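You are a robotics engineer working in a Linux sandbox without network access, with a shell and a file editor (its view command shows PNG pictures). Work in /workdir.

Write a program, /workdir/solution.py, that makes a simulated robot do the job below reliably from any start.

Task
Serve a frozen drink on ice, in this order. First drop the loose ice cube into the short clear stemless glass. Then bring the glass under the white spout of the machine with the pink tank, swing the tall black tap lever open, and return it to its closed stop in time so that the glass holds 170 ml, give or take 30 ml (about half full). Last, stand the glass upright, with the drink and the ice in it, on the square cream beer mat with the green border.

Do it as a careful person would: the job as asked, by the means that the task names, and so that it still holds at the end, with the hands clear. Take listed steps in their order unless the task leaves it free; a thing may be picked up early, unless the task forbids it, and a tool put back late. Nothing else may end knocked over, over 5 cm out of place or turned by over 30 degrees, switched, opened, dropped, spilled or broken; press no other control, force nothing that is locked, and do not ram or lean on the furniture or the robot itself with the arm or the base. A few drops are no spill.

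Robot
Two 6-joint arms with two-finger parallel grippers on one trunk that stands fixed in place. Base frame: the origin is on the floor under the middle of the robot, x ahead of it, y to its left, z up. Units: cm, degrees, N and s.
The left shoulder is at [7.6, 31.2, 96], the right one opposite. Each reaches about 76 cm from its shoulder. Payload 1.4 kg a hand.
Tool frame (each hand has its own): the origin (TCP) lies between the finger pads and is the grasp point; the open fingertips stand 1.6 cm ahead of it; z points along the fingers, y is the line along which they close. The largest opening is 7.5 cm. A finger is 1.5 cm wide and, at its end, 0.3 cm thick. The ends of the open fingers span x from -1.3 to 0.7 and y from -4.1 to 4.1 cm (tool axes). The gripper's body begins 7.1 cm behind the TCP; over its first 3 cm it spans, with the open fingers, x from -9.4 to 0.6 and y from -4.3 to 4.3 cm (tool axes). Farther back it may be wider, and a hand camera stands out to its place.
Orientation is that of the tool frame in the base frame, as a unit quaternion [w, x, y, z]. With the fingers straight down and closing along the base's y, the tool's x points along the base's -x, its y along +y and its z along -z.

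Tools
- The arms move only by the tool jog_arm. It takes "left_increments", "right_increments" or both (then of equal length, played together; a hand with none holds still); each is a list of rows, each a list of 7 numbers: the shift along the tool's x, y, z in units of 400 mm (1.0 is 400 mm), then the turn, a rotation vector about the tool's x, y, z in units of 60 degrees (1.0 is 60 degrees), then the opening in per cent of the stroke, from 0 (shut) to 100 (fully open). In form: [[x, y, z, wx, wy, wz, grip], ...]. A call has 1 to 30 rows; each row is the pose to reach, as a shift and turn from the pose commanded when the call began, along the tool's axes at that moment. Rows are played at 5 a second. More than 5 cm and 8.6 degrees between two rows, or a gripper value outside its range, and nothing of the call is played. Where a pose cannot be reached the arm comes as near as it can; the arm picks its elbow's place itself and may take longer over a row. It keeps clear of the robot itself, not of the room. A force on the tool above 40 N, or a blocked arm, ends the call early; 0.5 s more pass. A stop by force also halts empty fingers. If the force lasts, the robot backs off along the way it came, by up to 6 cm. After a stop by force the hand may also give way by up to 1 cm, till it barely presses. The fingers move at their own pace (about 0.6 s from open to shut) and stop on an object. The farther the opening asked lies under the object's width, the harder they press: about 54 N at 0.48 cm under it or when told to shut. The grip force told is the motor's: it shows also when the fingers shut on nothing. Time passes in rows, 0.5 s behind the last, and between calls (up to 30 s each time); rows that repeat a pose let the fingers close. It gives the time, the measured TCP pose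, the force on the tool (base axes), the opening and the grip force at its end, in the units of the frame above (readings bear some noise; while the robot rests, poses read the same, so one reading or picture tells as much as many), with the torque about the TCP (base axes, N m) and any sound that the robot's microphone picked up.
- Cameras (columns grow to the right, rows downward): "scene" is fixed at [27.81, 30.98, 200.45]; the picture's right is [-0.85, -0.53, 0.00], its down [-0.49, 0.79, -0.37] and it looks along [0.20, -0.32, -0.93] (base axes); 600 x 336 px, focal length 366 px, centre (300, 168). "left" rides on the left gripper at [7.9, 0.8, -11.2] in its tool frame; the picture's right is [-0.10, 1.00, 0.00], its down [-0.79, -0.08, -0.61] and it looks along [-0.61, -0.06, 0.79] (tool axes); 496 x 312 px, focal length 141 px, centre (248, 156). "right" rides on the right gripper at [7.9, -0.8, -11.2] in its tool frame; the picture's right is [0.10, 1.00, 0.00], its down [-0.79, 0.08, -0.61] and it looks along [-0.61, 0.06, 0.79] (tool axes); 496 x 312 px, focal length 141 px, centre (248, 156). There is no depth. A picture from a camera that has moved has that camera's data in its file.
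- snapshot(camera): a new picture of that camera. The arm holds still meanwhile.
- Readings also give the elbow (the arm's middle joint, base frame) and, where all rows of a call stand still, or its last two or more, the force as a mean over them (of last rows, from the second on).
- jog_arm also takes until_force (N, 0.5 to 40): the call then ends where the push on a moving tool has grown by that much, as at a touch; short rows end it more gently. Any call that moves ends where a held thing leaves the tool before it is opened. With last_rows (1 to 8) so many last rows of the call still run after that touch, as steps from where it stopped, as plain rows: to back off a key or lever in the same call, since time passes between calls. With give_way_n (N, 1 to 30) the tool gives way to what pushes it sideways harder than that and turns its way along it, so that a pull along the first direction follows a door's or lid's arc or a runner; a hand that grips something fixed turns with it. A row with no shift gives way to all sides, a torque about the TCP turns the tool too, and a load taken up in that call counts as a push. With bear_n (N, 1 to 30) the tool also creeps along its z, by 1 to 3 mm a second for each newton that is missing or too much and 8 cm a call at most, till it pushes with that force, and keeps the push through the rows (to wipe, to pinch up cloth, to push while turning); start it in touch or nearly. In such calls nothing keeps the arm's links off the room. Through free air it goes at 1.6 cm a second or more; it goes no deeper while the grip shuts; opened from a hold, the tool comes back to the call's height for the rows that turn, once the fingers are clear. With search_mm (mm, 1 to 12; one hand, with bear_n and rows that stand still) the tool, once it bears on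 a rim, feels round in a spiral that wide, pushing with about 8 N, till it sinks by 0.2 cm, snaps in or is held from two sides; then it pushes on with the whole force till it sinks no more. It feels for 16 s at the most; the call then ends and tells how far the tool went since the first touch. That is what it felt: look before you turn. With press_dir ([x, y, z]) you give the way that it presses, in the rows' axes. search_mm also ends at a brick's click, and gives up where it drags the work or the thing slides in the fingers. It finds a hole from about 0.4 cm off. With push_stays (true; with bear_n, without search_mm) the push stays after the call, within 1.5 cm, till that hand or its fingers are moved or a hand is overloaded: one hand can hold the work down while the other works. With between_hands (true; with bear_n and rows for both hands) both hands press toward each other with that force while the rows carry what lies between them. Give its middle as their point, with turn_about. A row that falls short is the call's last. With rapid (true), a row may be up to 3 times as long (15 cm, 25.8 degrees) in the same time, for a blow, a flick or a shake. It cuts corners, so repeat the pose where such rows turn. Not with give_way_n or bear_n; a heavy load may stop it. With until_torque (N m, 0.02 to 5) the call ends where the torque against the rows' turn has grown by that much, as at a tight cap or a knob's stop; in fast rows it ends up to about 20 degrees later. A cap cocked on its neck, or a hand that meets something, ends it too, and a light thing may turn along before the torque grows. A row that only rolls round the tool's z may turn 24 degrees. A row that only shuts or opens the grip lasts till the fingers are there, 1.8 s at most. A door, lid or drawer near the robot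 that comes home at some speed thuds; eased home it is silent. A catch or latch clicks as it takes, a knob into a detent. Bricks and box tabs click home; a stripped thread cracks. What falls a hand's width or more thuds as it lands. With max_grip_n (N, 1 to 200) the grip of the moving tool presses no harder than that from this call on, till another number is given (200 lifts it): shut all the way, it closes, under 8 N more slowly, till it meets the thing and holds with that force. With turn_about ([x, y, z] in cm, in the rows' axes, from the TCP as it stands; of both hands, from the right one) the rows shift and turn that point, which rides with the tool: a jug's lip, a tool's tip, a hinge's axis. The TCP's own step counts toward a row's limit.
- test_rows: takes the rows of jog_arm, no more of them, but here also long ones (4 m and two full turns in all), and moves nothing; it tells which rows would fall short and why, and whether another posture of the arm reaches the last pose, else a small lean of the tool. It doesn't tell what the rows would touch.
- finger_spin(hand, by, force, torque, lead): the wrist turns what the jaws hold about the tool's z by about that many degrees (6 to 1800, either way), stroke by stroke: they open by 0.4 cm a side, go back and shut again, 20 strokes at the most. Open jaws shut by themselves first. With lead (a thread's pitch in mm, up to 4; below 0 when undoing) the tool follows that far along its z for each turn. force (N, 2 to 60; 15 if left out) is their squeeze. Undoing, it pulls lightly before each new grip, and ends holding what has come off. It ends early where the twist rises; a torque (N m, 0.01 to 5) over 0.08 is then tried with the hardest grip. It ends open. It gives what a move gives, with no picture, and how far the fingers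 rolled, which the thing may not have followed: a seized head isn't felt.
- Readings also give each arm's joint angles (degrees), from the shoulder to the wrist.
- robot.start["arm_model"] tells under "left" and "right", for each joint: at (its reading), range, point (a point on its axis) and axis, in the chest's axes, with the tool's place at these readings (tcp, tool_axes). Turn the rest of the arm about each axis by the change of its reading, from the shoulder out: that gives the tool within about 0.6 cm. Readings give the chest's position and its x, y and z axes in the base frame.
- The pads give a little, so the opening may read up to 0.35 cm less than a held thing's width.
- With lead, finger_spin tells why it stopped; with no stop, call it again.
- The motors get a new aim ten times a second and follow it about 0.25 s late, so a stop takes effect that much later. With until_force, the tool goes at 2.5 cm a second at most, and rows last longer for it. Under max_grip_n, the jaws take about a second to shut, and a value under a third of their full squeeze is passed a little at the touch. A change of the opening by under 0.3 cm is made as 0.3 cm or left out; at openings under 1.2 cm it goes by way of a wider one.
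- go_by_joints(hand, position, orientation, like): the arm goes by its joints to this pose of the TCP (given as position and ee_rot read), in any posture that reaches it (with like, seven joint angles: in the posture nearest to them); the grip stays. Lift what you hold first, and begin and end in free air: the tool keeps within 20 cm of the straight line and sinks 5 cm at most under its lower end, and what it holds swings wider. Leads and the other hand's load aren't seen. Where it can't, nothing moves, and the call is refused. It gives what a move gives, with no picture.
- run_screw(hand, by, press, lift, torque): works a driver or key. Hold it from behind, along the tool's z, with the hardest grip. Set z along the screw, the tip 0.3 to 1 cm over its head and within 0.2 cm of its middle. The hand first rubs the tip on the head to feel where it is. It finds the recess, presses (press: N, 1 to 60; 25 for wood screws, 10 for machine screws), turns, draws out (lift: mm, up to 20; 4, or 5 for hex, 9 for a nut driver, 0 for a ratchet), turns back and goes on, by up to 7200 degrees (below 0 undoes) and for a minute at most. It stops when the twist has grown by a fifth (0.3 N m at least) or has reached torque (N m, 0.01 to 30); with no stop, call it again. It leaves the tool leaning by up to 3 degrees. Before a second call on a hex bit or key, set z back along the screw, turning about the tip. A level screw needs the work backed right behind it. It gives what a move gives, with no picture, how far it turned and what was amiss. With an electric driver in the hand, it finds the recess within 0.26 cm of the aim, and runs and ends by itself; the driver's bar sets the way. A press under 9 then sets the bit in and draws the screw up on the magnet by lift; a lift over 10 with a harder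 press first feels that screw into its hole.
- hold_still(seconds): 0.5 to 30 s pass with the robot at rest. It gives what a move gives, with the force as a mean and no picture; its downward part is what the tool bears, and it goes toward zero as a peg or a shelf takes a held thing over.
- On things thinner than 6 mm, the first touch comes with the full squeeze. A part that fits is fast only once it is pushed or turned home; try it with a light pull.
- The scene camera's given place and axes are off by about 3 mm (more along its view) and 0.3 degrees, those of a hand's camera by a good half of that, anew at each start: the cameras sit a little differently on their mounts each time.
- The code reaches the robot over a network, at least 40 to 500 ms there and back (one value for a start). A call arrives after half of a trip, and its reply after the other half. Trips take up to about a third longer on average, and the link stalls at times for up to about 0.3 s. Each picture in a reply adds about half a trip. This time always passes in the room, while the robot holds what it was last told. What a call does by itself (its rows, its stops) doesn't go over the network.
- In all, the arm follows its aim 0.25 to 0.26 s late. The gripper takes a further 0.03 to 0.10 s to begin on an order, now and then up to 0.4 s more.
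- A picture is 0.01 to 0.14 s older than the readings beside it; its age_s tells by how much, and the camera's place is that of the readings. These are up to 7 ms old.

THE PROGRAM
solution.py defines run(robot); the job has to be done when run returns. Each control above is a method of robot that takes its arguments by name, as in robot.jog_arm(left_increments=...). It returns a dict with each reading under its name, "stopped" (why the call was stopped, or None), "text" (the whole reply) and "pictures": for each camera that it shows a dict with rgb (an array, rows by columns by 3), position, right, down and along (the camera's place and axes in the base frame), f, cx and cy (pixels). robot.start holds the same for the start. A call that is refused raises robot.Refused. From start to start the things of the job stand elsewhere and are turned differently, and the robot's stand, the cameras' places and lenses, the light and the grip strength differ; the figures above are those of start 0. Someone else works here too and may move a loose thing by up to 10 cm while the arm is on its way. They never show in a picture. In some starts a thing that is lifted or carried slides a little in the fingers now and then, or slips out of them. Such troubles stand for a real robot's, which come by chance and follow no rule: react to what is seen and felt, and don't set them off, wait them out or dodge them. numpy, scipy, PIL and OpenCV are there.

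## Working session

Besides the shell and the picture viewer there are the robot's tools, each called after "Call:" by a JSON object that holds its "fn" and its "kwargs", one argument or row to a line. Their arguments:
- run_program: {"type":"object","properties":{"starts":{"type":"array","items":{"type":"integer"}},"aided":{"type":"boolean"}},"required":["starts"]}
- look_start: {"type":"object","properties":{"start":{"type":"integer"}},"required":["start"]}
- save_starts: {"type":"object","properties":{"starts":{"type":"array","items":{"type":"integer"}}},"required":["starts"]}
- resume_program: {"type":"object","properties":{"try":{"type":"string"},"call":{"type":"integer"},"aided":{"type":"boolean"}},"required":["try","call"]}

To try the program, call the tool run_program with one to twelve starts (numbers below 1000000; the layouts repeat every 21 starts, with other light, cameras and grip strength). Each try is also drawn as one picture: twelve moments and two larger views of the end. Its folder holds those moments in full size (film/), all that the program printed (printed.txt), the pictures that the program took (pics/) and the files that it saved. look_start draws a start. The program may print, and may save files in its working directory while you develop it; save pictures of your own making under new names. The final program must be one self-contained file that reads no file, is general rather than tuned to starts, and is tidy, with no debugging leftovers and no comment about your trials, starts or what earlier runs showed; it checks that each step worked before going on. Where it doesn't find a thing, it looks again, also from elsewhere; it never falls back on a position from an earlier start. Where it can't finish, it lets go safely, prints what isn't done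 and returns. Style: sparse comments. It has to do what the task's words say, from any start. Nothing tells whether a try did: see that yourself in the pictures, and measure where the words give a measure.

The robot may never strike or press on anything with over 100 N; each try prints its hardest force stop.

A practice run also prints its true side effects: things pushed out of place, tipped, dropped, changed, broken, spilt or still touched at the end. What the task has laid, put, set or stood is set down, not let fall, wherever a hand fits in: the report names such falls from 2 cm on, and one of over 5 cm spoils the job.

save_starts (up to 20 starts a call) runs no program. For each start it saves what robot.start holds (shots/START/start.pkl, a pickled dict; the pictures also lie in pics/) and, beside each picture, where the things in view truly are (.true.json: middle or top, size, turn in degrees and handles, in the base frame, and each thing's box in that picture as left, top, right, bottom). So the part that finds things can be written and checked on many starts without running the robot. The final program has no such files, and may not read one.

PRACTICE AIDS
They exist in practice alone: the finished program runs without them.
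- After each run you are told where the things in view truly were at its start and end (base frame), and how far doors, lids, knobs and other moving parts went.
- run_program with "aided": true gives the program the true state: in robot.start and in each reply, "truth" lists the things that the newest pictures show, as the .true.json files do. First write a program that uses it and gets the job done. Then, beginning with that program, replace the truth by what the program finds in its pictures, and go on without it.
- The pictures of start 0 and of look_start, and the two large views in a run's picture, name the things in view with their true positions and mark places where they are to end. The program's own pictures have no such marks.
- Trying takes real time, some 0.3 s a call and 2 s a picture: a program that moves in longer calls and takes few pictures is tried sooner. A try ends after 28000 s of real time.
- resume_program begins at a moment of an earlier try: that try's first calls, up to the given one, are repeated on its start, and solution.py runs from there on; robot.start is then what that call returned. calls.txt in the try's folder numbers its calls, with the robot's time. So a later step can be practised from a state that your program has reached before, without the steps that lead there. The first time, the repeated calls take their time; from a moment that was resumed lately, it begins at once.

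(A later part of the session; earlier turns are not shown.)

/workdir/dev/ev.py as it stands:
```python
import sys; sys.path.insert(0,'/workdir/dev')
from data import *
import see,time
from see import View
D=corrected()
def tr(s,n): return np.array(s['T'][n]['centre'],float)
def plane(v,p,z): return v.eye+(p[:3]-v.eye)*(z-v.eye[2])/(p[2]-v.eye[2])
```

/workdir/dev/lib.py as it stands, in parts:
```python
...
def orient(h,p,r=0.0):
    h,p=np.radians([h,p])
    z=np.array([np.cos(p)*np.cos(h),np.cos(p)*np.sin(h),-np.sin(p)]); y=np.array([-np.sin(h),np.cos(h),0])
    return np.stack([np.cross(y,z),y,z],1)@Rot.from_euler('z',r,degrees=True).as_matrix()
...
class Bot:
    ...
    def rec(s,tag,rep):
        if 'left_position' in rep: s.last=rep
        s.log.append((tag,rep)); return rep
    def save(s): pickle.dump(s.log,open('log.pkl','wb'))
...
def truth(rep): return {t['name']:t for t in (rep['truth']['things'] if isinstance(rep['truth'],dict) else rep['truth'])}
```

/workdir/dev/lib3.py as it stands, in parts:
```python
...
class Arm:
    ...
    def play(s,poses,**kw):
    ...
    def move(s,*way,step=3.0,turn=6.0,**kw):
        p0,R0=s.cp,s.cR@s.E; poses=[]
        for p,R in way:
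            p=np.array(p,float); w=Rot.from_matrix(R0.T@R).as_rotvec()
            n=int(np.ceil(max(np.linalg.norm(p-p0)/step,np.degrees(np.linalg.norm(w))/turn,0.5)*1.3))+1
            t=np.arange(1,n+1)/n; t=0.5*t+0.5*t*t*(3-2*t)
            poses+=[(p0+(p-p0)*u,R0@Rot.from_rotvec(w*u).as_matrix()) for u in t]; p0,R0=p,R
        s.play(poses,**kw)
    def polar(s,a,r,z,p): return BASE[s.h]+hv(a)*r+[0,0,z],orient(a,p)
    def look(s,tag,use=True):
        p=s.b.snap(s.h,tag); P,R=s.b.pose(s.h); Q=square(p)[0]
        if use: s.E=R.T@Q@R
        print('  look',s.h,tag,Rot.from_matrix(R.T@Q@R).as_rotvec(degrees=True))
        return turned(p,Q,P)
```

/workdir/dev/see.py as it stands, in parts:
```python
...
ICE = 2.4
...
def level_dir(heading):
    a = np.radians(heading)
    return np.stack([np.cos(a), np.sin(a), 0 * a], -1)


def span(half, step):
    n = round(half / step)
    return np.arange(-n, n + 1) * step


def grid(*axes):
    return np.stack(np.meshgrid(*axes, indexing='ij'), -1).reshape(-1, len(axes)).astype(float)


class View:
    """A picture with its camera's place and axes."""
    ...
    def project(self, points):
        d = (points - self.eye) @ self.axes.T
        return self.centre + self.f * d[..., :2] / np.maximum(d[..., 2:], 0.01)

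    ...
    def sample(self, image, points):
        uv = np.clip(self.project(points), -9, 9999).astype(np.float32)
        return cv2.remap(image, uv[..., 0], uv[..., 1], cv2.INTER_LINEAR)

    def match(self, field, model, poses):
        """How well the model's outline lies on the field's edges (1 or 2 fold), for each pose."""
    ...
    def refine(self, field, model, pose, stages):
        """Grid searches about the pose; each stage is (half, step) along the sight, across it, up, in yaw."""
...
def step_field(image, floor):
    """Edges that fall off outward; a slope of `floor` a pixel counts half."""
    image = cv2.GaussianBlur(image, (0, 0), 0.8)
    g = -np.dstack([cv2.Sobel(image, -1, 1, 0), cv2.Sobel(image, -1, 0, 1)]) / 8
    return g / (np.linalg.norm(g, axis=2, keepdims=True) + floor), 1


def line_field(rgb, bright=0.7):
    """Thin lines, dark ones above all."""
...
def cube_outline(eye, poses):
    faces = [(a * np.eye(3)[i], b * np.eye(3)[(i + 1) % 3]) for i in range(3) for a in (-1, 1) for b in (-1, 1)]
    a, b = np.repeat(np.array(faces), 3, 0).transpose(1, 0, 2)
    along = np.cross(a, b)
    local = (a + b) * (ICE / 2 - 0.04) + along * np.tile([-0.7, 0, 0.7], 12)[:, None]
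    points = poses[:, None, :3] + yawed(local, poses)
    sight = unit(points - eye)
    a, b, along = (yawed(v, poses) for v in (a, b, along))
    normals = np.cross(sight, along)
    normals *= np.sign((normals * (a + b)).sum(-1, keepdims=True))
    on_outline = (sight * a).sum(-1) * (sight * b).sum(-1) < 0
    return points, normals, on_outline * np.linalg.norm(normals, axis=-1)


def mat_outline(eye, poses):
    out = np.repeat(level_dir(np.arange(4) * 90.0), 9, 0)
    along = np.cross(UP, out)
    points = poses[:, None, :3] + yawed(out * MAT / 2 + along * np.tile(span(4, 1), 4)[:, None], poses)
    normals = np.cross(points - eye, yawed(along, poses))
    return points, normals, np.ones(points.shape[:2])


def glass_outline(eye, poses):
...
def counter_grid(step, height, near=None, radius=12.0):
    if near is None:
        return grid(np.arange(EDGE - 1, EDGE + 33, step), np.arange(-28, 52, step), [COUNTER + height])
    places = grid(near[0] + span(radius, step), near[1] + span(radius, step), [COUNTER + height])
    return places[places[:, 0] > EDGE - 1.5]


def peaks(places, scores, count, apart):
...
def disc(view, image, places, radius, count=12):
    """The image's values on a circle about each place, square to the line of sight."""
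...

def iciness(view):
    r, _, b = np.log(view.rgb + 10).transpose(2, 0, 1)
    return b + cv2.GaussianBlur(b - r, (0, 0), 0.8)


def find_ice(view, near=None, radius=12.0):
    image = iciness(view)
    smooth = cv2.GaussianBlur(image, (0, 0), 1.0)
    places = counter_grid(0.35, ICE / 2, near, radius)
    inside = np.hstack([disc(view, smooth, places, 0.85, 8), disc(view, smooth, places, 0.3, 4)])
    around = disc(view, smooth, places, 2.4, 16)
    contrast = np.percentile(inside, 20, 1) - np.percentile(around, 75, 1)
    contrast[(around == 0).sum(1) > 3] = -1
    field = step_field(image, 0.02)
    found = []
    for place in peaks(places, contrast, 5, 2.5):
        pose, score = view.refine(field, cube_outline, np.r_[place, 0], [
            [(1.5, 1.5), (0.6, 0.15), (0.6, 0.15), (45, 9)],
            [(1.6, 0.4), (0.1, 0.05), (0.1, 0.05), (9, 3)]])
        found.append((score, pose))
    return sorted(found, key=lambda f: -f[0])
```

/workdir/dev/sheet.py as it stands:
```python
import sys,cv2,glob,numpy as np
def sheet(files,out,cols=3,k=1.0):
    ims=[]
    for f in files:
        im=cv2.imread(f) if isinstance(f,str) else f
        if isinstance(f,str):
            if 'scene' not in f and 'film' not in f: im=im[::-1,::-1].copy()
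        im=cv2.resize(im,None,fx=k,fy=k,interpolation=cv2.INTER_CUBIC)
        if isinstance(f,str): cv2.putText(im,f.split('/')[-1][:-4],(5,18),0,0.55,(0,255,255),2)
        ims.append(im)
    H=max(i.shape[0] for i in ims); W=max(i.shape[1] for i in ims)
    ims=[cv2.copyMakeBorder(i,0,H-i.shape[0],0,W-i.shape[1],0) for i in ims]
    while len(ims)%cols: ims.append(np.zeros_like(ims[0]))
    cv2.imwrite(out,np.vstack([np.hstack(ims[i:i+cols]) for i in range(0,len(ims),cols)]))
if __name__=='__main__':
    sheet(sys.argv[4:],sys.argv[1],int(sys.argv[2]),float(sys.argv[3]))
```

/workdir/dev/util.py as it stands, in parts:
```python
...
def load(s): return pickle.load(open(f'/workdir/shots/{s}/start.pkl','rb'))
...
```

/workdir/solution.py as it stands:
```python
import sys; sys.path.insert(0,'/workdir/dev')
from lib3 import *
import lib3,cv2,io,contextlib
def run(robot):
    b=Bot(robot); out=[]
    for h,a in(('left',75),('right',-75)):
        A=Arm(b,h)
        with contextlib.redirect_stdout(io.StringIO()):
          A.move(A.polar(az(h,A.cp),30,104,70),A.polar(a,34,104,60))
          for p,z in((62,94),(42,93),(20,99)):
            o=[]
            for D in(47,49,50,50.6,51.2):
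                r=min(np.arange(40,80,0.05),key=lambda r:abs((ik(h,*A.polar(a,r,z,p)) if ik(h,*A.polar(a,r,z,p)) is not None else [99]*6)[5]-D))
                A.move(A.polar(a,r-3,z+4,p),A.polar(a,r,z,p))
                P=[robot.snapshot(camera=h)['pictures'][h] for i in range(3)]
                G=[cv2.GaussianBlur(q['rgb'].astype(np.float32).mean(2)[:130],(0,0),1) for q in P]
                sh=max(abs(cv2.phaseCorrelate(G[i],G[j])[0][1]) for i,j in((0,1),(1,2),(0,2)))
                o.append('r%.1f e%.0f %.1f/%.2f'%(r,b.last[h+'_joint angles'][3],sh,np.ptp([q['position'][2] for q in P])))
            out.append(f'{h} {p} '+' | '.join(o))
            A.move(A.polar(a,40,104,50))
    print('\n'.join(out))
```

```bash
cd /workdir/dev; python3 - <<'E'
s=open('see.py').read()
s=s.replace("(ICE / 2 - 0.04)","(ICE / 2 - 0.13)")
s=s[:s.index("def iciness")]+'''def find_ice(view, near=None, radius=12.0):
    r, g, b = np.log(view.rgb + 10).transpose(2, 0, 1)
    image = b + cv2.GaussianBlur(b - r, (0, 0), 0.8)
    smooth = cv2.GaussianBlur(image, (0, 0), 1.0)
    red = cv2.GaussianBlur(r - g, (0, 0), 0.8)
    places = counter_grid(0.35, ICE / 2, near, radius)
    inside = np.hstack([disc(view, smooth, places, 0.85, 8), disc(view, smooth, places, 0.3, 4)])
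    around = disc(view, smooth, places, 2.4, 16)
    contrast = np.percentile(inside, 20, 1) - np.percentile(around, 75, 1)
    contrast[(around == 0).sum(1) > 3] = -1
    field = step_field(image, 0.02)
    found = []
    for place in peaks(places, contrast, 6, 2.5):
        pose, score = view.refine(field, cube_outline, np.r_[place, 0], [
            [(1.5, 1.5), (0.6, 0.15), (0.6, 0.15), (45, 9)],
            [(1.6, 0.2), (0.1, 0.05), (0.1, 0.05), (9, 3)]])
        dot = max(disc(view, red, pose[None, :3], size).max() for size in (0.2, 0.5, 0.8))
        dot -= np.median(disc(view, red, pose[None, :3], 2.4))
        found.append((score, pose, dot))
    return sorted(found, key=lambda f: -f[0])


def find_mat(view, near=None, radius=12.0):
    r, g, b = np.log(view.rgb + 10).transpose(2, 0, 1)
    places = counter_grid(0.7, 0.2, near, radius)
    smooth = cv2.GaussianBlur(g, (0, 0), 1.0)
    out = level_dir(np.arange(0, 360, 22.5))
    inside = view.sample(smooth, places[:, None] + np.vstack([out * 2.8, out[::2] * 1.4]))
    around = view.sample(smooth, places[:, None] + out * 7.4)
    contrast = np.percentile(inside, 35, 1) - np.percentile(around[:, :], 60, 1)
    field = step_field(g, 0.06)
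    found = []
    for place in peaks(places, contrast, 3, 6):
        pose, score = view.refine(field, mat_outline, np.r_[place, 0], [
            [(1.5, 1.5), (1.5, 0.3), (1.2, 0.2), (45, 5)],
            [(1.8, 0.3), (0.3, 0.1), (0.3, 0.1), (4, 2)],
            [(0.4, 0.1), (0.08, 0.04), (0.08, 0.04), (1, 0.5)]])
        border = pose[:3] + (mat_outline(view.eye, pose[None])[0] - pose[:3]) * [[[0.86]], [[0.55]]]
        green = view.sample(g - r, border)
        found.append((score, pose, np.median(green[0]) - np.median(green[1])))
    return sorted(found, key=lambda f: -f[0])


def find_glass(view, near=None, radius=12.0, height=0.0, bright=0.5):
    field = line_field(view.rgb, bright)
    places = counter_grid(0.35, height, near, radius)
    scores = view.match(field, glass_outline, places)
    found = []
    for place in peaks(places, scores, 5, 2.0):
        pose, score = view.refine(field, glass_outline, place, [
            [(2.0, 0.5), (0.6, 0.15), (0.75, 0.15)],
            [(0.6, 0.1), (0.12, 0.04), (0.15, 0.05)]])
        found.append((score, pose, 0))
    return sorted(found, key=lambda f: -f[0])
'''
open('see.py','w').write(s)
E
cat >> ev.py <<'E'
def table(fn,name,tags,dz,**kw):
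  for tag in tags:
    print(tag)
    for k,S in D.items():
        s=S[tag]; v=View(s['v']); t0=time.time(); F=fn(v,**kw); c=tr(s,name)+[0,0,dz]
        hit=[i for i,f in enumerate(F) if np.linalg.norm(f[1][:3]-c)<3.5]
        oth=[f for i,f in enumerate(F) if i not in hit]
        o='%.2f/%.2f@%s'%(oth[0][0],oth[0][2],oth[0][1][:2].round()) if oth else ''
        if hit:
            sc,p,x=F[hit[0]]; print(' ',k,'%.2f/%.2f'%(sc,x),o,p[:3]-c,'yaw %.0f'%((p[3]-s['T'][name]['yaw']+45)%90-45) if len(p)>3 else '')
        else: print(' ',k,'miss',o)
    print('  t',round(time.time()-t0,2))
E
cat > t.py <<'E'
from ev import *
table(see.find_ice,'ice cube',('lsurvey','lice2'),0)
table(see.find_mat,'beer mat',('lsurvey','rsurvey','ssurvey'),0.1)
table(see.find_glass,'juice glass',('lsurvey','rsurvey','ssurvey','rglass1','rglass2'),-4.6)
E
python3 t.py
```

```text
lsurvey
  42 0.83/-0.09 0.65/0.40@[63. 40.] [-0.8   0.43  0.63] yaw -2
  43 0.88/-0.05 0.74/0.22@[66. 29.] [ 0.73 -0.13  0.09] yaw -2
  44 0.91/-0.07 0.79/0.74@[49. 34.] [ 0.39  0.51 -0.32] yaw -2
  45 0.93/-0.10 0.73/0.23@[71. 39.] [-0.34 -0.27  0.72] yaw -1
  46 0.90/-0.06 0.68/-0.00@[ 61. -30.] [ 0.07  0.07 -0.29] yaw -1
  47 0.86/-0.06 0.73/0.49@[58. 43.] [ 1.04  0.73 -1.16] yaw -3
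  48 0.92/-0.06 0.79/0.55@[58. 29.] [-0.14  0.18 -0.04] yaw -3
  49 0.92/-0.08 0.76/0.49@[59. 39.] [ 0.71  0.44 -1.21] yaw -3
  50 0.91/-0.10 0.77/0.44@[53. 38.] [-1.25  0.06  1.74] yaw 1
  51 0.91/-0.06 0.73/-0.20@[81. 16.] [-0.17  0.16 -0.44] yaw -2
  52 0.92/-0.07 0.77/0.46@[61. 43.] [-0.02 -0.59  0.82] yaw -2
  53 0.91/-0.08 0.76/0.57@[51. 39.] [-0.85  0.02  0.94] yaw 0
  t 0.63
lice2
  42 0.84/-0.05 0.65/0.01@[58. 18.] [-0.69  0.59  0.31] yaw -8
  43 0.90/-0.05 0.74/0.19@[81. 30.] [-0.    0.11  0.75] yaw 1
  44 0.91/-0.05 0.69/0.62@[63. 37.] [0.18 0.61 0.04] yaw -2
  45 0.93/-0.05 0.71/-0.03@[64. -0.] [-0.16 -0.08  0.52] yaw -1
  46 0.92/-0.04 0.66/0.68@[63. 46.] [-0.01 -0.04 -0.16] yaw -1
  47 miss 0.85/-0.05@[60. 31.]
  48 0.93/-0.07 0.68/0.22@[ 44. -24.] [-0.27  0.19  0.13] yaw 0
  49 0.91/-0.07 0.75/-0.00@[67. 17.] [ 0.35  0.3  -0.66] yaw 0
  50 0.92/-0.08 0.70/-0.00@[62. -5.] [-0.39  0.24  0.56] yaw 1
  51 0.91/-0.06 0.77/-0.04@[82. 50.] [ 0.25 -0.11 -0.19] yaw -2
  52 0.92/-0.03 0.70/-0.18@[74.  1.] [-0.87 -0.25  0.8 ] yaw -3
  53 0.92/-0.04 0.68/0.35@[66. 42.] [-0.05  0.21  0.2 ] yaw 0
  t 0.41
lsurvey
  42 0.82/0.06 0.43/0.01@[ 62. -21.] [-0.85  0.86  0.26] yaw -0
  43 0.82/0.08 0.40/0.00@[62. 45.] [-0.85  0.56  1.24] yaw 0
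  44 0.82/0.07 0.33/0.01@[59. 50.] [-0.86  0.79  0.7 ] yaw -0
  45 0.79/0.03 0.41/0.00@[ 67. -24.] [-1.14  0.28  1.19] yaw 0
  46 0.80/0.03 0.53/0.00@[ 66. -21.] [-1.34  0.21  0.51] yaw 2
  47 0.79/0.09 0.52/0.00@[ 65. -25.] [-0.48  0.53  0.03] yaw 0
  48 0.81/0.06 0.35/0.00@[58. 49.] [-1.17  0.43  0.5 ] yaw -0
  49 0.77/0.03 0.31/-0.00@[ 82. -17.] [-0.44  0.56 -0.57] yaw 0
  50 0.78/0.06 0.47/0.00@[ 62. -22.] [-1.   -0.12  1.05] yaw 0
  51 0.82/0.13 0.38/0.00@[ 62. -17.] [-0.56  0.32 -0.04] yaw 0
  52 0.81/0.05 0.36/-0.00@[ 75. -14.] [-1.41 -0.75  1.67] yaw 0
  53 0.80/0.09 0.51/-0.00@[ 65. -25.] [-1.09  0.14  0.95] yaw 0
  t 0.23
rsurvey
  42 0.63/0.01 0.50/-0.00@[ 74. -22.] [ 0.82  2.25 -0.89] yaw 8
  43 0.73/0.04 0.40/-0.00@[ 80. -25.] [-1.52 -0.47  2.03] yaw -0
  44 miss 0.80/0.03@[63. 18.]
  45 0.79/0.06 0.57/0.00@[76. -9.] [-0.79 -0.14  0.75] yaw 0
  46 miss 0.52/0.00@[75. -9.]
  47 0.78/0.01 0.49/0.01@[ 74. -22.] [-0.51 -1.16  0.29] yaw 2
  48 miss 0.58/0.01@[65.  8.]
  49 miss 0.62/-0.01@[69. 21.]
  50 0.78/0.01 0.38/0.01@[ 80. -12.] [-0.55 -0.67  1.04] yaw 0
  51 0.75/0.02 0.45/-0.00@[ 78. -12.] [-0.98 -1.19  1.42] yaw 0
  52 miss 0.70/0.01@[72. 31.]
  53 0.77/0.03 0.51/-0.00@[ 76. -22.] [-0.17 -0.48  0.12] yaw 0
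  t 0.23
ssurvey
  42 0.79/0.16 0.31/-0.00@[79.  5.] [-0.19 -0.57  0.57] yaw 0
  43 0.83/0.37 0.16/0.01@[61. 29.] [0.01 0.79 0.81] yaw -0
  44 0.83/0.22 0.30/0.01@[75. 13.] [0.27 0.74 0.9 ] yaw -0
  45 0.85/0.22 0.41/-0.00@[ 74. -12.] [-1.18  0.1   1.21] yaw 0
  46 0.80/0.19 0.37/0.00@[ 49. -22.] [-0.29  0.55 -0.03] yaw 0
  47 miss 0.37/-0.03@[58. 21.]
  48 0.74/0.19 0.17/-0.00@[74. 15.] [-0.31  0.45  0.21] yaw 0
  49 0.80/0.32 0.27/0.00@[ 72. -19.] [-0.25  0.44  0.36] yaw 0
  50 0.52/0.18 0.44/-0.00@[49. 31.] [-0.23  0.33  0.41] yaw -0
  51 miss 0.53/-0.00@[48. 54.]
  52 0.83/0.25 0.38/-0.00@[45. 29.] [-0.35  0.24  1.17] yaw 0
  53 0.75/0.13 0.40/-0.00@[79.  7.] [ 0.07 -1.18  0.63] yaw -0
  t 0.23
lsurvey
  42 0.29/0.00 0.31/0.00@[ 76. -25.] [ 0.8   0.2  -1.06] 
  43 miss 0.31/0.00@[54. 39.]
  44 0.36/0.00 0.28/0.00@[ 76. -21.] [ 0.63  0.19 -0.44] 
  45 0.29/0.00 0.26/0.00@[ 81. -20.] [ 0.27 -0.68  0.  ] 
  46 miss 0.30/0.00@[ 74. -14.]
  47 0.28/0.00 0.29/0.00@[ 74. -24.] [ 1.25 -0.03 -1.3 ] 
  48 0.29/0.00 0.23/0.00@[ 79. -27.] [ 1.42 -1.2  -1.81] 
  49 miss 0.26/0.00@[80.  3.]
  50 miss 0.25/0.00@[63. -4.]
  51 0.27/0.00 0.26/0.00@[ 78. -18.] [ 0.19 -0.04 -0.69] 
  52 0.30/0.00 0.25/0.00@[ 81. -20.] [ 0.42 -0.9   0.5 ] 
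  53 miss 0.26/0.00@[51. 17.]
  t 0.51
rsurvey
  42 miss 0.30/0.00@[55. 53.]
  43 miss 0.31/0.00@[54. 41.]
  44 miss 0.31/0.00@[58. 53.]
  45 0.29/0.00 0.28/0.00@[ 58. -22.] [0.32 0.77 0.04] 
  46 miss 0.31/0.00@[53. 54.]
  47 miss 0.29/0.00@[55. 50.]
  48 miss 0.34/0.00@[55. 45.]
  49 miss 0.30/0.00@[ 78. -14.]
  50 miss 0.30/0.00@[ 77. -13.]
  51 miss 0.25/0.00@[ 61. -15.]
  52 0.31/0.00 0.29/0.00@[ 62. -23.] [-0.36  0.05  1.47] 
  53 0.24/0.00 0.27/0.00@[54. 48.] [ 0.2  -0.18  0.29] 
  t 0.5
ssurvey
  42 0.63/0.00 0.30/0.00@[75. 24.] [-0.08  0.18  0.07] 
  43 0.28/0.00 0.25/0.00@[52. 30.] [-0.02 -0.51 -0.08] 
  44 0.50/0.00 0.29/0.00@[74. 23.] [-0.03 -0.32  0.08] 
  45 0.45/0.00 0.34/0.00@[61.  1.] [-0.48  0.05 -0.96] 
  46 0.75/0.00 0.51/0.00@[56. 19.] [-0.27  0.36 -0.27] 
  47 0.74/0.00 0.38/0.00@[ 59. -27.] [-0.44 -0.   -0.5 ] 
  48 0.71/0.00 0.23/0.00@[57.  9.] [-0.52 -0.01 -0.24] 
  49 0.30/0.00 0.28/0.00@[67. 29.] [-0.19  0.34  0.28] 
  50 0.46/0.00 0.41/0.00@[55. 51.] [ 0.55  0.37 -2.42] 
  51 0.54/0.00 0.25/0.00@[48. -9.] [0.11 0.23 0.  ] 
  52 0.44/0.00 0.41/0.00@[66. 25.] [-0.07  0.41  0.1 ] 
  53 0.62/0.00 0.26/0.00@[73. 27.] [ 0.18  0.17 -0.24] 
  t 0.5
rglass1
  42 0.29/0.00 0.24/0.00@[56. 54.] [ 0.91  1.01 -0.1 ] 
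  43 0.28/0.00 0.19/0.00@[62. 41.] [1.15 1.1  1.06] 
  44 0.32/0.00 0.27/0.00@[58. 54.] [0.15 0.42 0.84] 
  45 0.41/0.00 0.26/0.00@[55.  7.] [0.08 0.46 0.47] 
  46 0.29/0.00 0.27/0.00@[53. 54.] [-0.42  0.28  0.89] 
  47 0.35/0.00 0.29/0.00@[55. 50.] [ 0.01 -0.49 -0.12] 
  48 0.37/0.00 0.28/0.00@[56. 49.] [ 0.02 -0.58  0.45] 
  49 0.31/0.00 0.37/0.00@[72. 45.] [ 0.57 -0.53 -0.61] 
  50 0.31/0.00 0.26/0.00@[55. 51.] [-0.48 -0.22  1.22] 
  51 0.28/0.00 0.23/0.00@[ 60. -14.] [ 1.12  1.1  -0.32] 
  52 0.32/0.00 0.25/0.00@[ 63. -13.] [0.11 0.81 1.01] 
  53 0.33/0.00 0.23/0.00@[71. 42.] [ 0.23 -0.38  0.23] 
  t 0.53
rglass2
  42 miss 0.30/0.00@[ 71. -19.]
  43 miss 0.28/0.00@[ 66. -29.]
  44 miss 0.30/0.00@[ 63. -23.]
  45 miss 0.34/0.00@[70. 46.]
  46 miss 0.29/0.00@[71. 37.]
  47 miss 0.31/0.00@[78. 52.]
  48 miss 0.34/0.00@[57. 53.]
  49 miss 0.35/0.00@[81.  1.]
  50 miss 0.31/0.00@[82.  0.]
  51 miss 0.20/0.00@[61. 42.]
  52 miss 0.30/0.00@[81. 32.]
  53 0.28/0.00 0.31/0.00@[79. -1.] [ 0.59 -0.06 -0.39] 
  t 0.56
```

```bash
cd /workdir/dev; cat > t.py <<'E'
from ev import *
import cv2
cols=[]
for k,S in list(D.items())[:10]:
    col=[]
    for tag in('ssurvey','lsurvey','rsurvey','rglass1','rglass2'):
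        s=S[tag]; v=View(s['v']); c=tr(s,'juice glass'); u=v.project(c); half=int(v.f*7/((c-v.eye)@v.axes[2]))
        im=cv2.getRectSubPix(s['v']['rgb'],(2*half,2*half),tuple(u))[::-1,::-1,::-1]
        im=cv2.resize(im,(190,190),interpolation=cv2.INTER_CUBIC); col.append(np.clip(im*(150/np.percentile(im,80)),0,255).astype(np.uint8))
    cols.append(np.vstack(col))
cv2.imwrite('/workdir/out/a.png',np.hstack(cols))
E
python3 t.py
```

```text
(no output)
```

View /workdir/out/a.png

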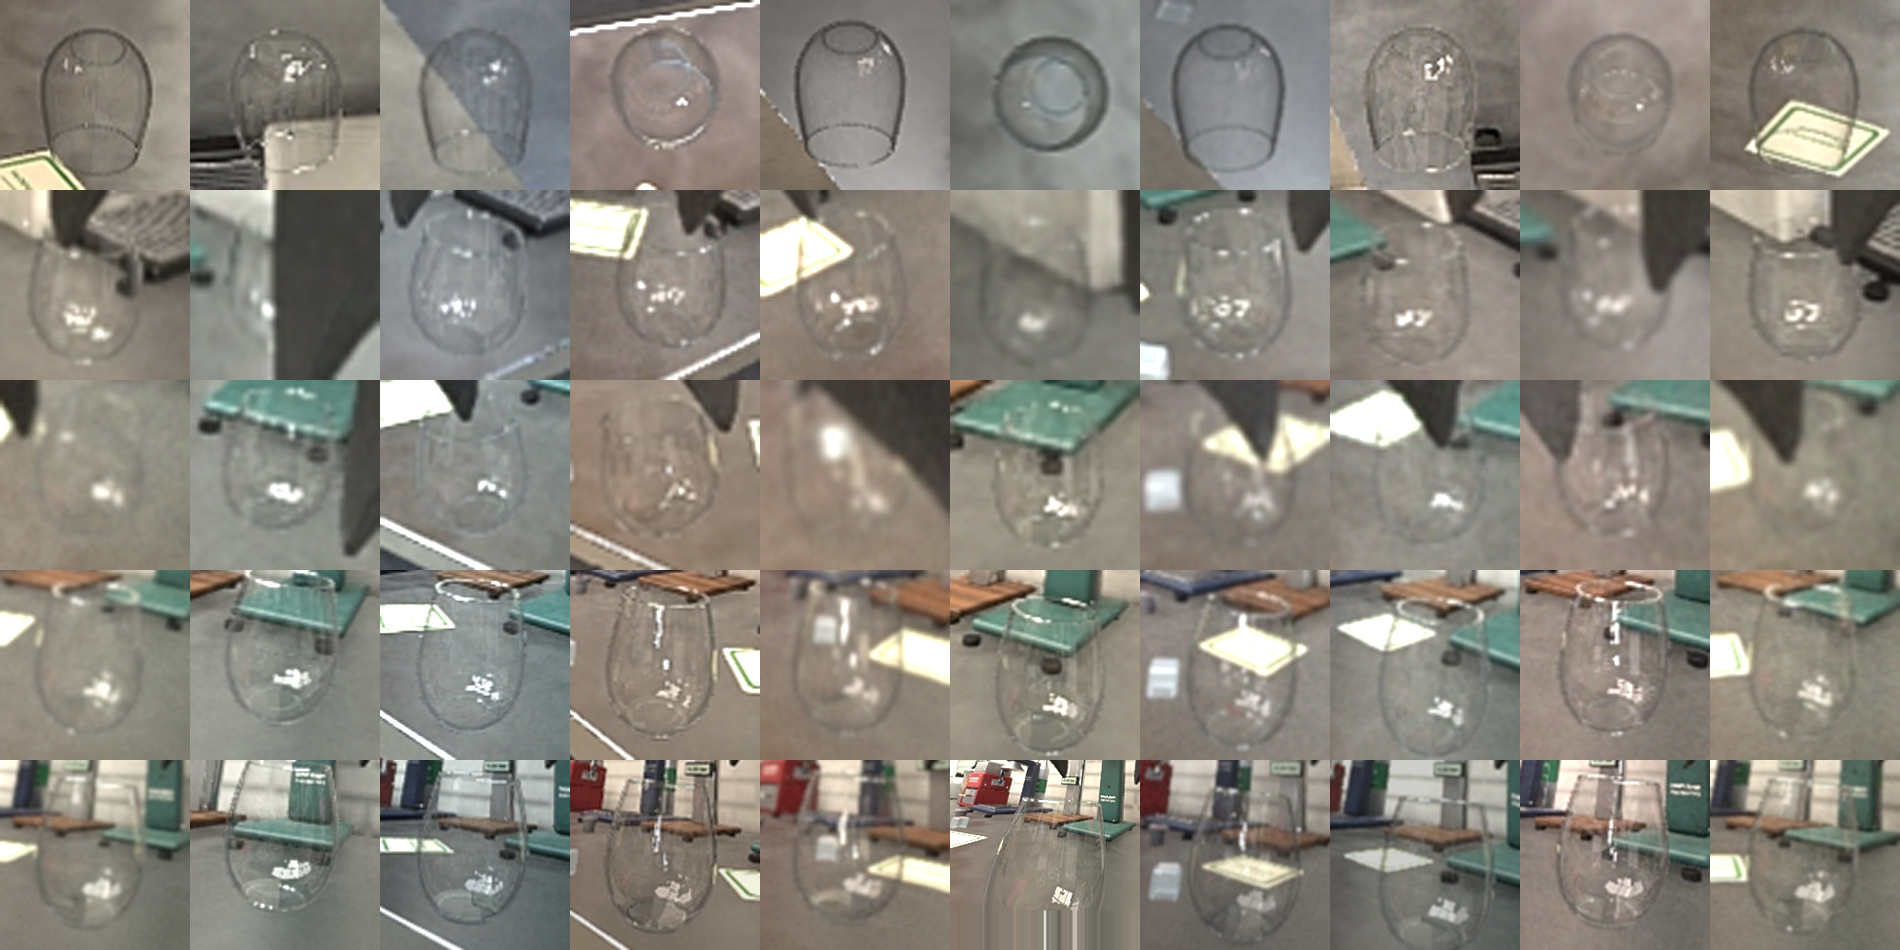

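```bash
cd /workdir/dev; cat > t.py <<'E'
from ev import *
import cv2,pickle
from see import *
def fld(rgb,sig=0.9,a=2.0,loc=1.0,win=3.0,own=1.0,gr=0.0,log=False):
    m=rgb.mean(2)
    g=cv2.GaussianBlur(np.log(m+20) if log else np.sqrt(m+4),(0,0),sig)
    xx,yy,xy=(cv2.Sobel(g,-1,i,j) for i,j in((2,0),(0,2),(1,1)))
    G2=cv2.Sobel(g,-1,1,0)**2+cv2.Sobel(g,-1,0,1)**2
    s2=(xx-yy)**2+4*xy**2; s=np.sqrt(s2); n=a*np.percentile(s,30)
    dark=np.clip((xx+yy)/(s+1e-6),-1,1)
    gain=2*n/(n*n+own*s2+loc*cv2.GaussianBlur(s2,(0,0),win)+gr*G2)
    A=np.dstack([(xx-yy)*gain,2*xy*gain])
    return np.dstack([A*np.maximum(dark,0)[...,None],A*np.minimum(dark,0)[...,None]]).astype(np.float32)
def old(rgb):
    a=line_field(rgb,0)[0]; b=line_field(rgb,1)[0]; return np.dstack([a,b-a])
def prep(v,poses):
    P,N,W=glass_outline(v.eye,poses); n=N@v.axes[0]+1j*(N@v.axes[1]); n=(n/(abs(n)+1e-9))**2
    uv=np.clip(v.project(P),-9,9999).astype(np.float32); px=v.f/np.maximum((poses+[0,0,4]-v.eye)@v.axes[2],3)
    return uv,(n.real*W).astype(np.float32),(n.imag*W).astype(np.float32),W.sum(1),px
def parts(F,pr):
    uv,a,b,W,px=pr; S=cv2.remap(F,uv[...,0],uv[...,1],cv2.INTER_LINEAR)
    d=S[...,0]*a+S[...,1]*b; l=S[...,2]*a+S[...,3]*b
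    return np.stack([d[:,:52].sum(1),l[:,:52].sum(1),d[:,52:88].sum(1),l[:,52:88].sum(1),d[:,88:].sum(1),l[:,88:].sum(1)],1)/W[:,None]
V={'old':old}
for kw in [dict(),dict(a=4),dict(a=4,own=0.3),dict(a=4,gr=0.3),dict(a=4,sig=1.2),dict(a=4,sig=0.7),dict(a=7,gr=0.3,own=.5),dict(a=4,loc=3,own=0,win=2),dict(a=4,log=True)]:
    V[str(kw)]=lambda rgb,kw=kw:fld(rgb,**kw)
out={}
for tag in('lsurvey','rsurvey','ssurvey','rglass1','rglass2'):
    for k,S in D.items():
        s=S[tag]; v=View(s['v']); c=tr(s,'juice glass')-[0,0,4.6]
        Fs={n:f(v.rgb) for n,f in V.items()}
        F=Fs["{'a': 4}"]; G=c+grid(span(1.5,.15),span(1.5,.15),span(1.35 if tag[0]!='s' else .3,.15)); w=np.array([1,0,.5,.5,.5,.5])
        b=G[(parts(F,prep(v,G))@w).argmax()]
        if 'survey' in tag: b[2]=90+(b[2]-90)*0.5
        G=counter_grid(0.35,b[2]-90); G=G[G[:,0]<76]; pr=prep(v,G); near=np.linalg.norm(G[:,:2]-b[:2],axis=1)
        for n,F in Fs.items():
            p=parts(F,pr); keep=np.zeros(len(G),bool)
            for ww in([1,0,.5,.5,.5,.5],[1,.5,1,1,1,1],[1,0,0,1,0,0]):
                for e in(0,.5): keep[np.argsort(-(p@ww)*pr[4]**e*(near>3))[:60]]=True
            out[tag,k,n]=(p[near<1.3],pr[4][near<1.3],p[keep],pr[4][keep])
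pickle.dump(out,open('/workdir/out/gl.pkl','wb'))
E
time python3 t.py; cat > t2.py <<'E'
import pickle,numpy as np
np.set_printoptions(precision=2,suppress=True,linewidth=200)
O=pickle.load(open('/workdir/out/gl.pkl','rb')); names=list(dict.fromkeys(k[2] for k in O)); tags=list(dict.fromkeys(k[0] for k in O))
def ratios(n,w,e): return {t:np.array([((o[0]@w)*o[1]**e).max()/((o[2]@w)*o[3]**e).max() for k,o in O.items() if k[0]==t and k[2]==n]) for t in tags}
for n in names:
    for w,e in(([1,.5,1,.5,1,.5],0),([1,0,.5,.5,.5,.5],0),([1,0,.5,.5,.5,.5],.5),([1,0,.5,1,.5,.5],.5),([1,.3,.5,1,.5,.5],.5)):
        r=ratios(n,np.array(w),e); print(n[:38].ljust(38),str(w).ljust(28),e,' '.join('%.2f/%.2f'%(np.median(r[t]),np.sort(r[t])[1]) for t in tags))
E
python3 t2.py
```

```text
old                                    [1, 0.5, 1, 0.5, 1, 0.5]     0 1.05/0.70 0.68/0.48 1.75/1.00 1.21/1.06 0.99/0.70
old                                    [1, 0, 0.5, 0.5, 0.5, 0.5]   0 1.09/0.64 0.75/0.48 1.87/1.01 1.23/1.08 0.97/0.73
old                                    [1, 0, 0.5, 0.5, 0.5, 0.5]   0.5 1.22/0.64 0.77/0.52 1.94/0.99 1.46/1.20 1.41/1.11
old                                    [1, 0, 0.5, 1, 0.5, 0.5]     0.5 1.30/0.61 0.91/0.53 1.64/0.97 1.26/1.07 1.29/1.00
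old                                    [1, 0.3, 0.5, 1, 0.5, 0.5]   0.5 1.27/0.68 0.92/0.50 1.59/0.93 1.33/1.12 1.38/1.04
{}                                     [1, 0.5, 1, 0.5, 1, 0.5]     0 1.32/0.71 1.21/0.84 1.57/0.71 1.88/1.23 1.30/0.74
{}                                     [1, 0, 0.5, 0.5, 0.5, 0.5]   0 1.45/0.74 1.41/0.94 1.44/0.80 2.05/1.74 1.34/0.62
{}                                     [1, 0, 0.5, 0.5, 0.5, 0.5]   0.5 1.31/0.64 1.27/1.09 1.30/0.79 1.94/1.16 1.46/0.85
{}                                     [1, 0, 0.5, 1, 0.5, 0.5]     0.5 1.22/0.53 1.24/0.96 1.45/0.60 1.80/1.01 1.09/0.57
{}                                     [1, 0.3, 0.5, 1, 0.5, 0.5]   0.5 1.26/0.51 1.27/0.95 1.48/0.69 1.76/1.05 1.14/0.62
{'a': 4}                               [1, 0.5, 1, 0.5, 1, 0.5]     0 1.63/1.22 1.30/1.04 2.11/1.30 1.91/1.68 1.40/0.75
{'a': 4}                               [1, 0, 0.5, 0.5, 0.5, 0.5]   0 1.82/1.33 1.49/1.15 2.02/1.37 2.15/1.80 1.41/0.90
{'a': 4}                               [1, 0, 0.5, 0.5, 0.5, 0.5]   0.5 1.83/1.14 1.65/1.14 1.88/1.39 2.27/1.78 1.71/0.90
{'a': 4}                               [1, 0, 0.5, 1, 0.5, 0.5]     0.5 1.84/0.97 1.48/1.06 2.08/1.28 1.90/1.50 1.32/0.83
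{'a': 4}                               [1, 0.3, 0.5, 1, 0.5, 0.5]   0.5 1.83/1.03 1.52/1.09 2.10/1.33 1.85/1.56 1.43/0.91
{'a': 4, 'own': 0.3}                   [1, 0.5, 1, 0.5, 1, 0.5]     0 1.70/1.33 1.32/0.91 2.43/1.50 1.87/1.71 1.34/0.71
{'a': 4, 'own': 0.3}                   [1, 0, 0.5, 0.5, 0.5, 0.5]   0 1.88/1.25 1.39/0.91 2.33/1.86 2.18/1.76 1.40/0.95
{'a': 4, 'own': 0.3}                   [1, 0, 0.5, 0.5, 0.5, 0.5]   0.5 1.91/1.35 1.62/1.00 2.25/1.84 2.38/1.68 1.84/0.90
{'a': 4, 'own': 0.3}                   [1, 0, 0.5, 1, 0.5, 0.5]     0.5 2.01/1.05 1.46/0.88 2.18/1.39 2.08/1.48 1.52/0.81
{'a': 4, 'own': 0.3}                   [1, 0.3, 0.5, 1, 0.5, 0.5]   0.5 2.02/1.16 1.50/0.86 2.12/1.46 2.13/1.59 1.52/0.90
{'a': 4, 'gr': 0.3}                    [1, 0.5, 1, 0.5, 1, 0.5]     0 1.71/1.36 1.45/1.25 2.15/1.29 2.06/1.72 1.36/0.87
{'a': 4, 'gr': 0.3}                    [1, 0, 0.5, 0.5, 0.5, 0.5]   0 1.90/1.36 1.63/1.38 2.08/1.34 2.26/1.81 1.41/0.95
{'a': 4, 'gr': 0.3}                    [1, 0, 0.5, 0.5, 0.5, 0.5]   0.5 2.00/1.28 1.69/1.36 2.14/1.37 2.52/2.00 1.91/0.98
{'a': 4, 'gr': 0.3}                    [1, 0, 0.5, 1, 0.5, 0.5]     0.5 1.90/1.03 1.56/1.22 2.23/1.25 2.13/1.55 1.48/0.78
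{'a': 4, 'gr': 0.3}                    [1, 0.3, 0.5, 1, 0.5, 0.5]   0.5 1.97/1.15 1.56/1.16 2.20/1.44 2.13/1.63 1.62/0.84
{'a': 4, 'sig': 1.2}                   [1, 0.5, 1, 0.5, 1, 0.5]     0 1.50/1.21 1.31/1.01 2.17/1.24 1.94/1.74 1.23/0.74
{'a': 4, 'sig': 1.2}                   [1, 0, 0.5, 0.5, 0.5, 0.5]   0 1.84/1.32 1.42/1.07 1.91/1.43 2.06/1.84 1.17/0.96
{'a': 4, 'sig': 1.2}                   [1, 0, 0.5, 0.5, 0.5, 0.5]   0.5 1.75/1.08 1.44/1.14 1.89/1.46 2.30/1.78 1.79/1.12
{'a': 4, 'sig': 1.2}                   [1, 0, 0.5, 1, 0.5, 0.5]     0.5 1.88/0.94 1.35/1.02 1.88/1.24 2.00/1.62 1.28/1.02
{'a': 4, 'sig': 1.2}                   [1, 0.3, 0.5, 1, 0.5, 0.5]   0.5 1.82/0.95 1.39/0.98 1.92/1.30 2.00/1.62 1.41/1.03
{'a': 4, 'sig': 0.7}                   [1, 0.5, 1, 0.5, 1, 0.5]     0 1.71/1.26 1.36/0.92 2.05/1.43 1.86/1.61 1.44/0.88
{'a': 4, 'sig': 0.7}                   [1, 0, 0.5, 0.5, 0.5, 0.5]   0 1.94/1.39 1.48/1.25 2.00/1.44 2.07/1.84 1.55/1.07
{'a': 4, 'sig': 0.7}                   [1, 0, 0.5, 0.5, 0.5, 0.5]   0.5 1.95/1.13 1.65/1.11 1.92/1.41 2.22/1.66 1.76/0.73
{'a': 4, 'sig': 0.7}                   [1, 0, 0.5, 1, 0.5, 0.5]     0.5 1.90/0.91 1.46/1.06 1.99/1.21 1.78/1.43 1.46/0.65
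{'a': 4, 'sig': 0.7}                   [1, 0.3, 0.5, 1, 0.5, 0.5]   0.5 1.91/1.03 1.48/1.07 2.03/1.31 1.80/1.48 1.66/0.71
{'a': 7, 'gr': 0.3, 'own': 0.5}        [1, 0.5, 1, 0.5, 1, 0.5]     0 1.79/1.27 1.36/0.89 2.57/1.73 1.97/1.70 1.27/0.70
{'a': 7, 'gr': 0.3, 'own': 0.5}        [1, 0, 0.5, 0.5, 0.5, 0.5]   0 2.12/1.17 1.58/0.93 2.67/2.08 2.10/1.60 1.25/1.03
{'a': 7, 'gr': 0.3, 'own': 0.5}        [1, 0, 0.5, 0.5, 0.5, 0.5]   0.5 2.22/1.56 1.65/1.00 2.74/2.08 2.38/1.78 1.81/1.21
{'a': 7, 'gr': 0.3, 'own': 0.5}        [1, 0, 0.5, 1, 0.5, 0.5]     0.5 2.35/1.41 1.56/0.83 2.58/1.81 1.95/1.55 1.65/0.97
{'a': 7, 'gr': 0.3, 'own': 0.5}        [1, 0.3, 0.5, 1, 0.5, 0.5]   0.5 2.21/1.55 1.58/0.79 2.49/1.76 1.97/1.62 1.75/1.03
{'a': 4, 'loc': 3, 'own': 0, 'win': 2} [1, 0.5, 1, 0.5, 1, 0.5]     0 1.75/1.35 1.34/1.07 2.04/1.24 2.12/1.69 1.43/0.65
{'a': 4, 'loc': 3, 'own': 0, 'win': 2} [1, 0, 0.5, 0.5, 0.5, 0.5]   0 1.92/1.39 1.49/1.23 1.99/1.30 2.33/1.90 1.36/0.76
{'a': 4, 'loc': 3, 'own': 0, 'win': 2} [1, 0, 0.5, 0.5, 0.5, 0.5]   0.5 2.15/1.26 1.60/1.13 1.90/1.32 2.49/1.96 1.81/0.73
{'a': 4, 'loc': 3, 'own': 0, 'win': 2} [1, 0, 0.5, 1, 0.5, 0.5]     0.5 2.01/1.07 1.48/1.06 2.05/1.21 2.28/1.50 1.32/0.70
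{'a': 4, 'loc': 3, 'own': 0, 'win': 2} [1, 0.3, 0.5, 1, 0.5, 0.5]   0.5 2.02/1.10 1.50/1.03 2.03/1.35 2.33/1.58 1.41/0.77
{'a': 4, 'log': True}                  [1, 0.5, 1, 0.5, 1, 0.5]     0 1.65/1.25 1.34/1.06 2.35/1.28 1.92/1.61 1.44/0.85
{'a': 4, 'log': True}                  [1, 0, 0.5, 0.5, 0.5, 0.5]   0 1.85/1.33 1.63/1.12 2.12/1.34 2.15/1.80 1.46/0.98
{'a': 4, 'log': True}                  [1, 0, 0.5, 0.5, 0.5, 0.5]   0.5 1.84/1.18 1.66/1.16 1.98/1.36 2.30/1.77 1.71/0.88
{'a': 4, 'log': True}                  [1, 0, 0.5, 1, 0.5, 0.5]     0.5 1.93/1.03 1.51/1.02 2.18/1.33 1.69/1.39 1.33/0.84
{'a': 4, 'log': True}                  [1, 0.3, 0.5, 1, 0.5, 0.5]   0.5 1.88/1.06 1.55/1.00 2.18/1.35 1.73/1.40 1.44/0.92
real	1m21.339s
user	1m18.260s
sys	0m12.184s
```

```bash
cd /workdir; ls runs/008_start2/pics | grep png | tr '\n' ' '; cat runs/008_start2/solution.py; F=$(ls runs/008_start2/pics/*left.png); set -- $F; python3 dev/sheet.py out/a.png 2 1.7 $2 $5 ${@: -1} $(ls runs/008_start2/pics/*right.png | tail -1)
```

```text
127_left.png 129_left.png 131_left.png 134_left.png 136_left.png 138_left.png 140_left.png 143_left.png 145_left.png 146_left.png 147_left.png 149_left.png 150_left.png 153_left.png 155_left.png 156_scene.png import sys; sys.path.insert(0,'/workdir/dev')
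from lib2 import *
def tr(b,c='left'):
    b.snap(c); T=truth(b.log[-1][1]); print('   truth',[(n,T[n]['centre'],T[n].get('tilt'),T[n].get('now')) for n in ('juice glass','ice cube','frozen drink tap') if n in T]); return T
def run(robot):
    b=Bot2(robot); ty=-29
    try:
        h='right'; b.grip[h]=0
        p0,R0=b.pose(h); piv=p0+[0.3,0,-8.6]
        def at(a):
            Q=Rot.from_euler('y',-a,degrees=True).as_matrix(); return piv+Q@(p0-piv),Q@R0
        cur=0
        def swing(a,n):
            nonlocal cur
            c,C=at(cur)
            rows=[[float(v) for v in [*(C.T@(p-c)/40),*(Rot.from_matrix(C.T@R).as_rotvec(degrees=True)/60),0]] for p,R in [at(cur+(a-cur)*(i+1)/n) for i in range(n)]]
            b.rec('swing',robot.jog_arm(right_increments=rows)); cur=a; print('swing',a,b.last['stopped']); b.show(h); tr(b)
        for a in (4,8,12,16):
            swing(a,2); b.rec('hold',robot.hold_still(seconds=1)); print(b.last['clock']); tr(b)
        swing(24,2); tr(b); tr(b)
        swing(-4,5); tr(b)
        for i in range(2): b.rec('hold',robot.hold_still(seconds=2)); tr(b)
        print(b.log[-1][1]['truth']); print(b.last['text']); b.snap('scene')
    finally: b.save()ls: cannot access 'runs/008_start2/pics/*right.png': No such file or directory
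```

View /workdir/out/a.png

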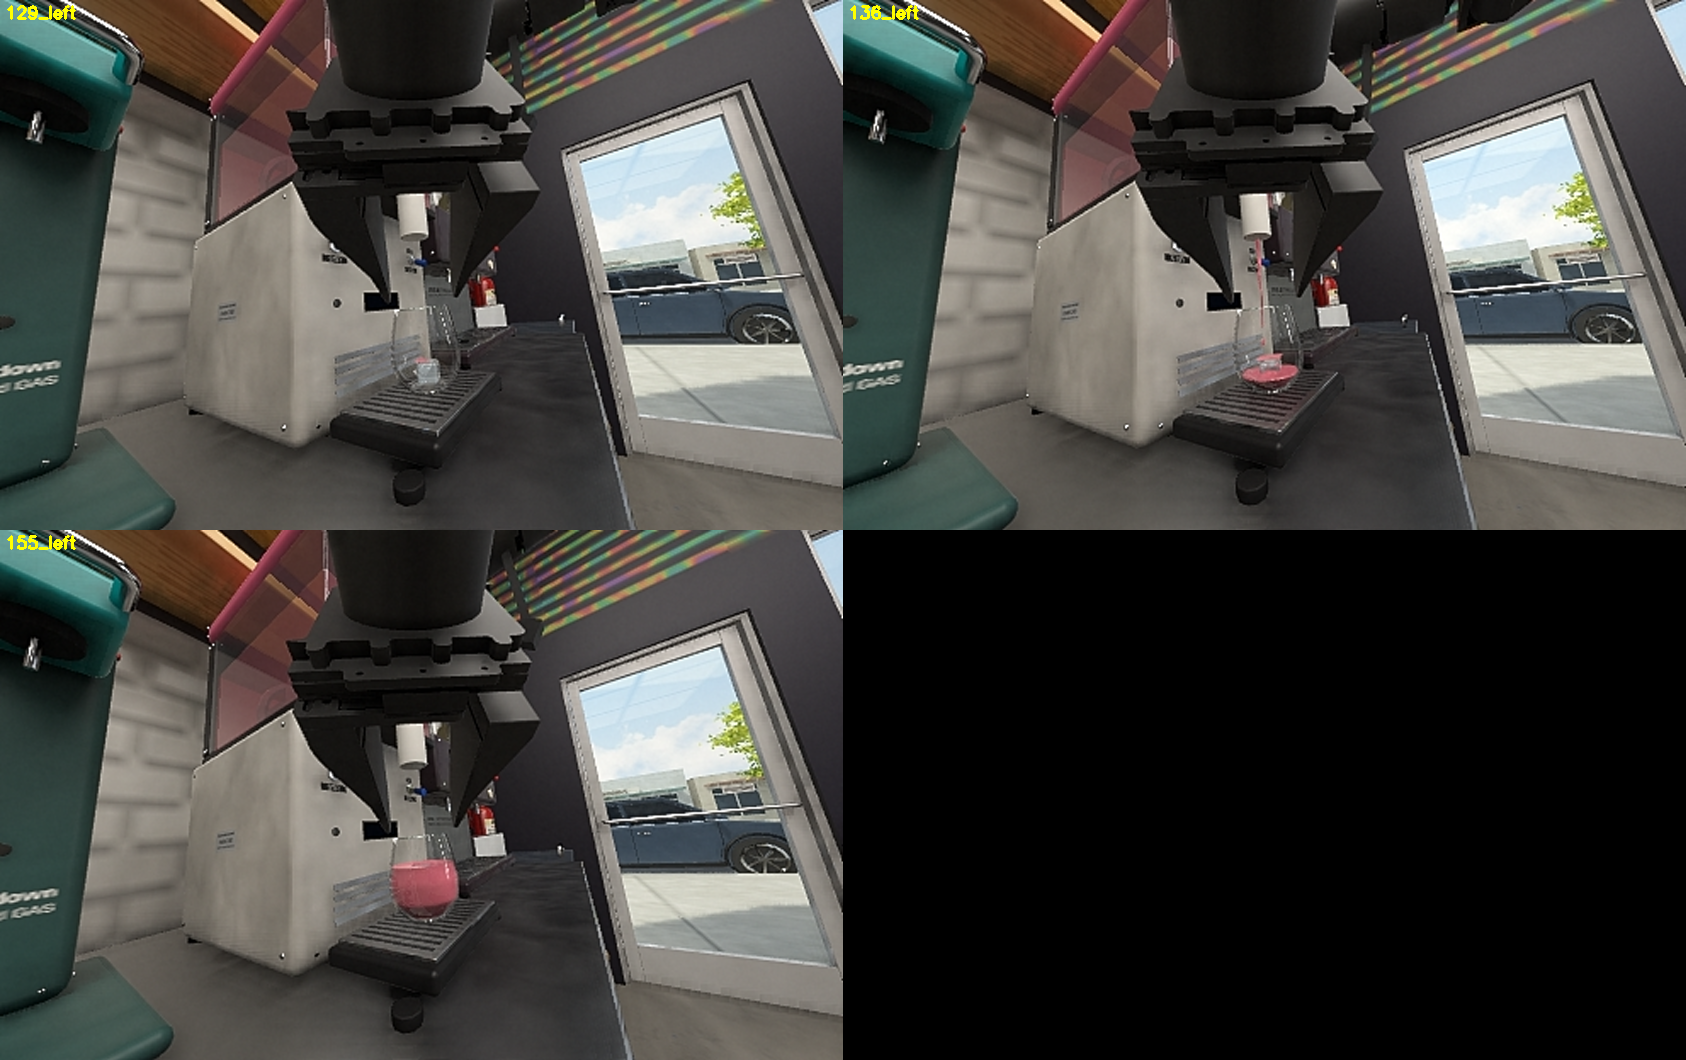

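```bash
cd /workdir; tail -3 runs/008_start2/calls.txt; grep -n "juice glass" runs/008_start2/printed.txt | tail -2 | cut -c1-250; cat > solution.py <<'E'
import sys; sys.path.insert(0,'/workdir/dev')
from lib3 import *
def run(robot):
    b=Bot(robot); R=Arm(b,'right'); L=Arm(b,'left'); ty=-29
    try:
        L.look('full',use=False)
        R.g=100; R.play([(R.cp,R.cR)]*3)
        R.move(([48,ty,127],orient(0,0))); R.look('a')
        L.move(L.polar(-35,45,106,35)); 
        R.move(([46,ty,112],orient(0,22)),([48,ty,108],orient(0,26))); R.look('tray1')
        g=np.array(truth(b.log[-1][1])['juice glass']['centre'])+[-0.55,0,0.7-4.6]
        R.move((g+[-7,0,10],orient(0,21))); R.look('tray2')
        R.move((g+[0,0,9.6],orient(0,21))); R.look('tray3')
        R.move((g+[0,0,7.4],orient(0,21))); R.g=0; R.play([(R.cp,R.cR)]*6,max_grip_n=35)
        R.move((g+[0,0,11],orient(0,18))); R.look('held')
        R.move((g+[-11,0,12],orient(0,18))); R.look('held2')
        R.move((g+[-11,0,20],orient(0,5)),(g+[-11,0,20],orient(0,5,70)),(g+[-11,0,20],orient(0,5,115)))
        b.rec('hold',robot.hold_still(seconds=8)); R.look('empty',use=False)
    finally: b.save()
E
```

```text
123 185.2 s hold_still
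124 185.6 s snapshot
125 186.1 s snapshot
31:   truth [('juice glass', [62.0, -29.1, 97.6], 0, None), ('ice cube', [62.2, -29.4, 97.6], 91, None), ('frozen drink tap', [59.2, -29.0, 126.5], None, -0.0)]
32:[{'name': 'ice cube', 'centre': [62.2, -29.4, 97.6], 'size': [2.4, 2.4, 2.4], 'yaw': -24.0, 'tilt': 91, 'foot_top_z': [96.3, 98.9]}, {'name': 'juice glass', 'centre': [62.0, -29.1, 97.6], 'size': [8.2, 8.2, 9.2], 'yaw': -147.0, 'tilt': 0, 'foot_to
```

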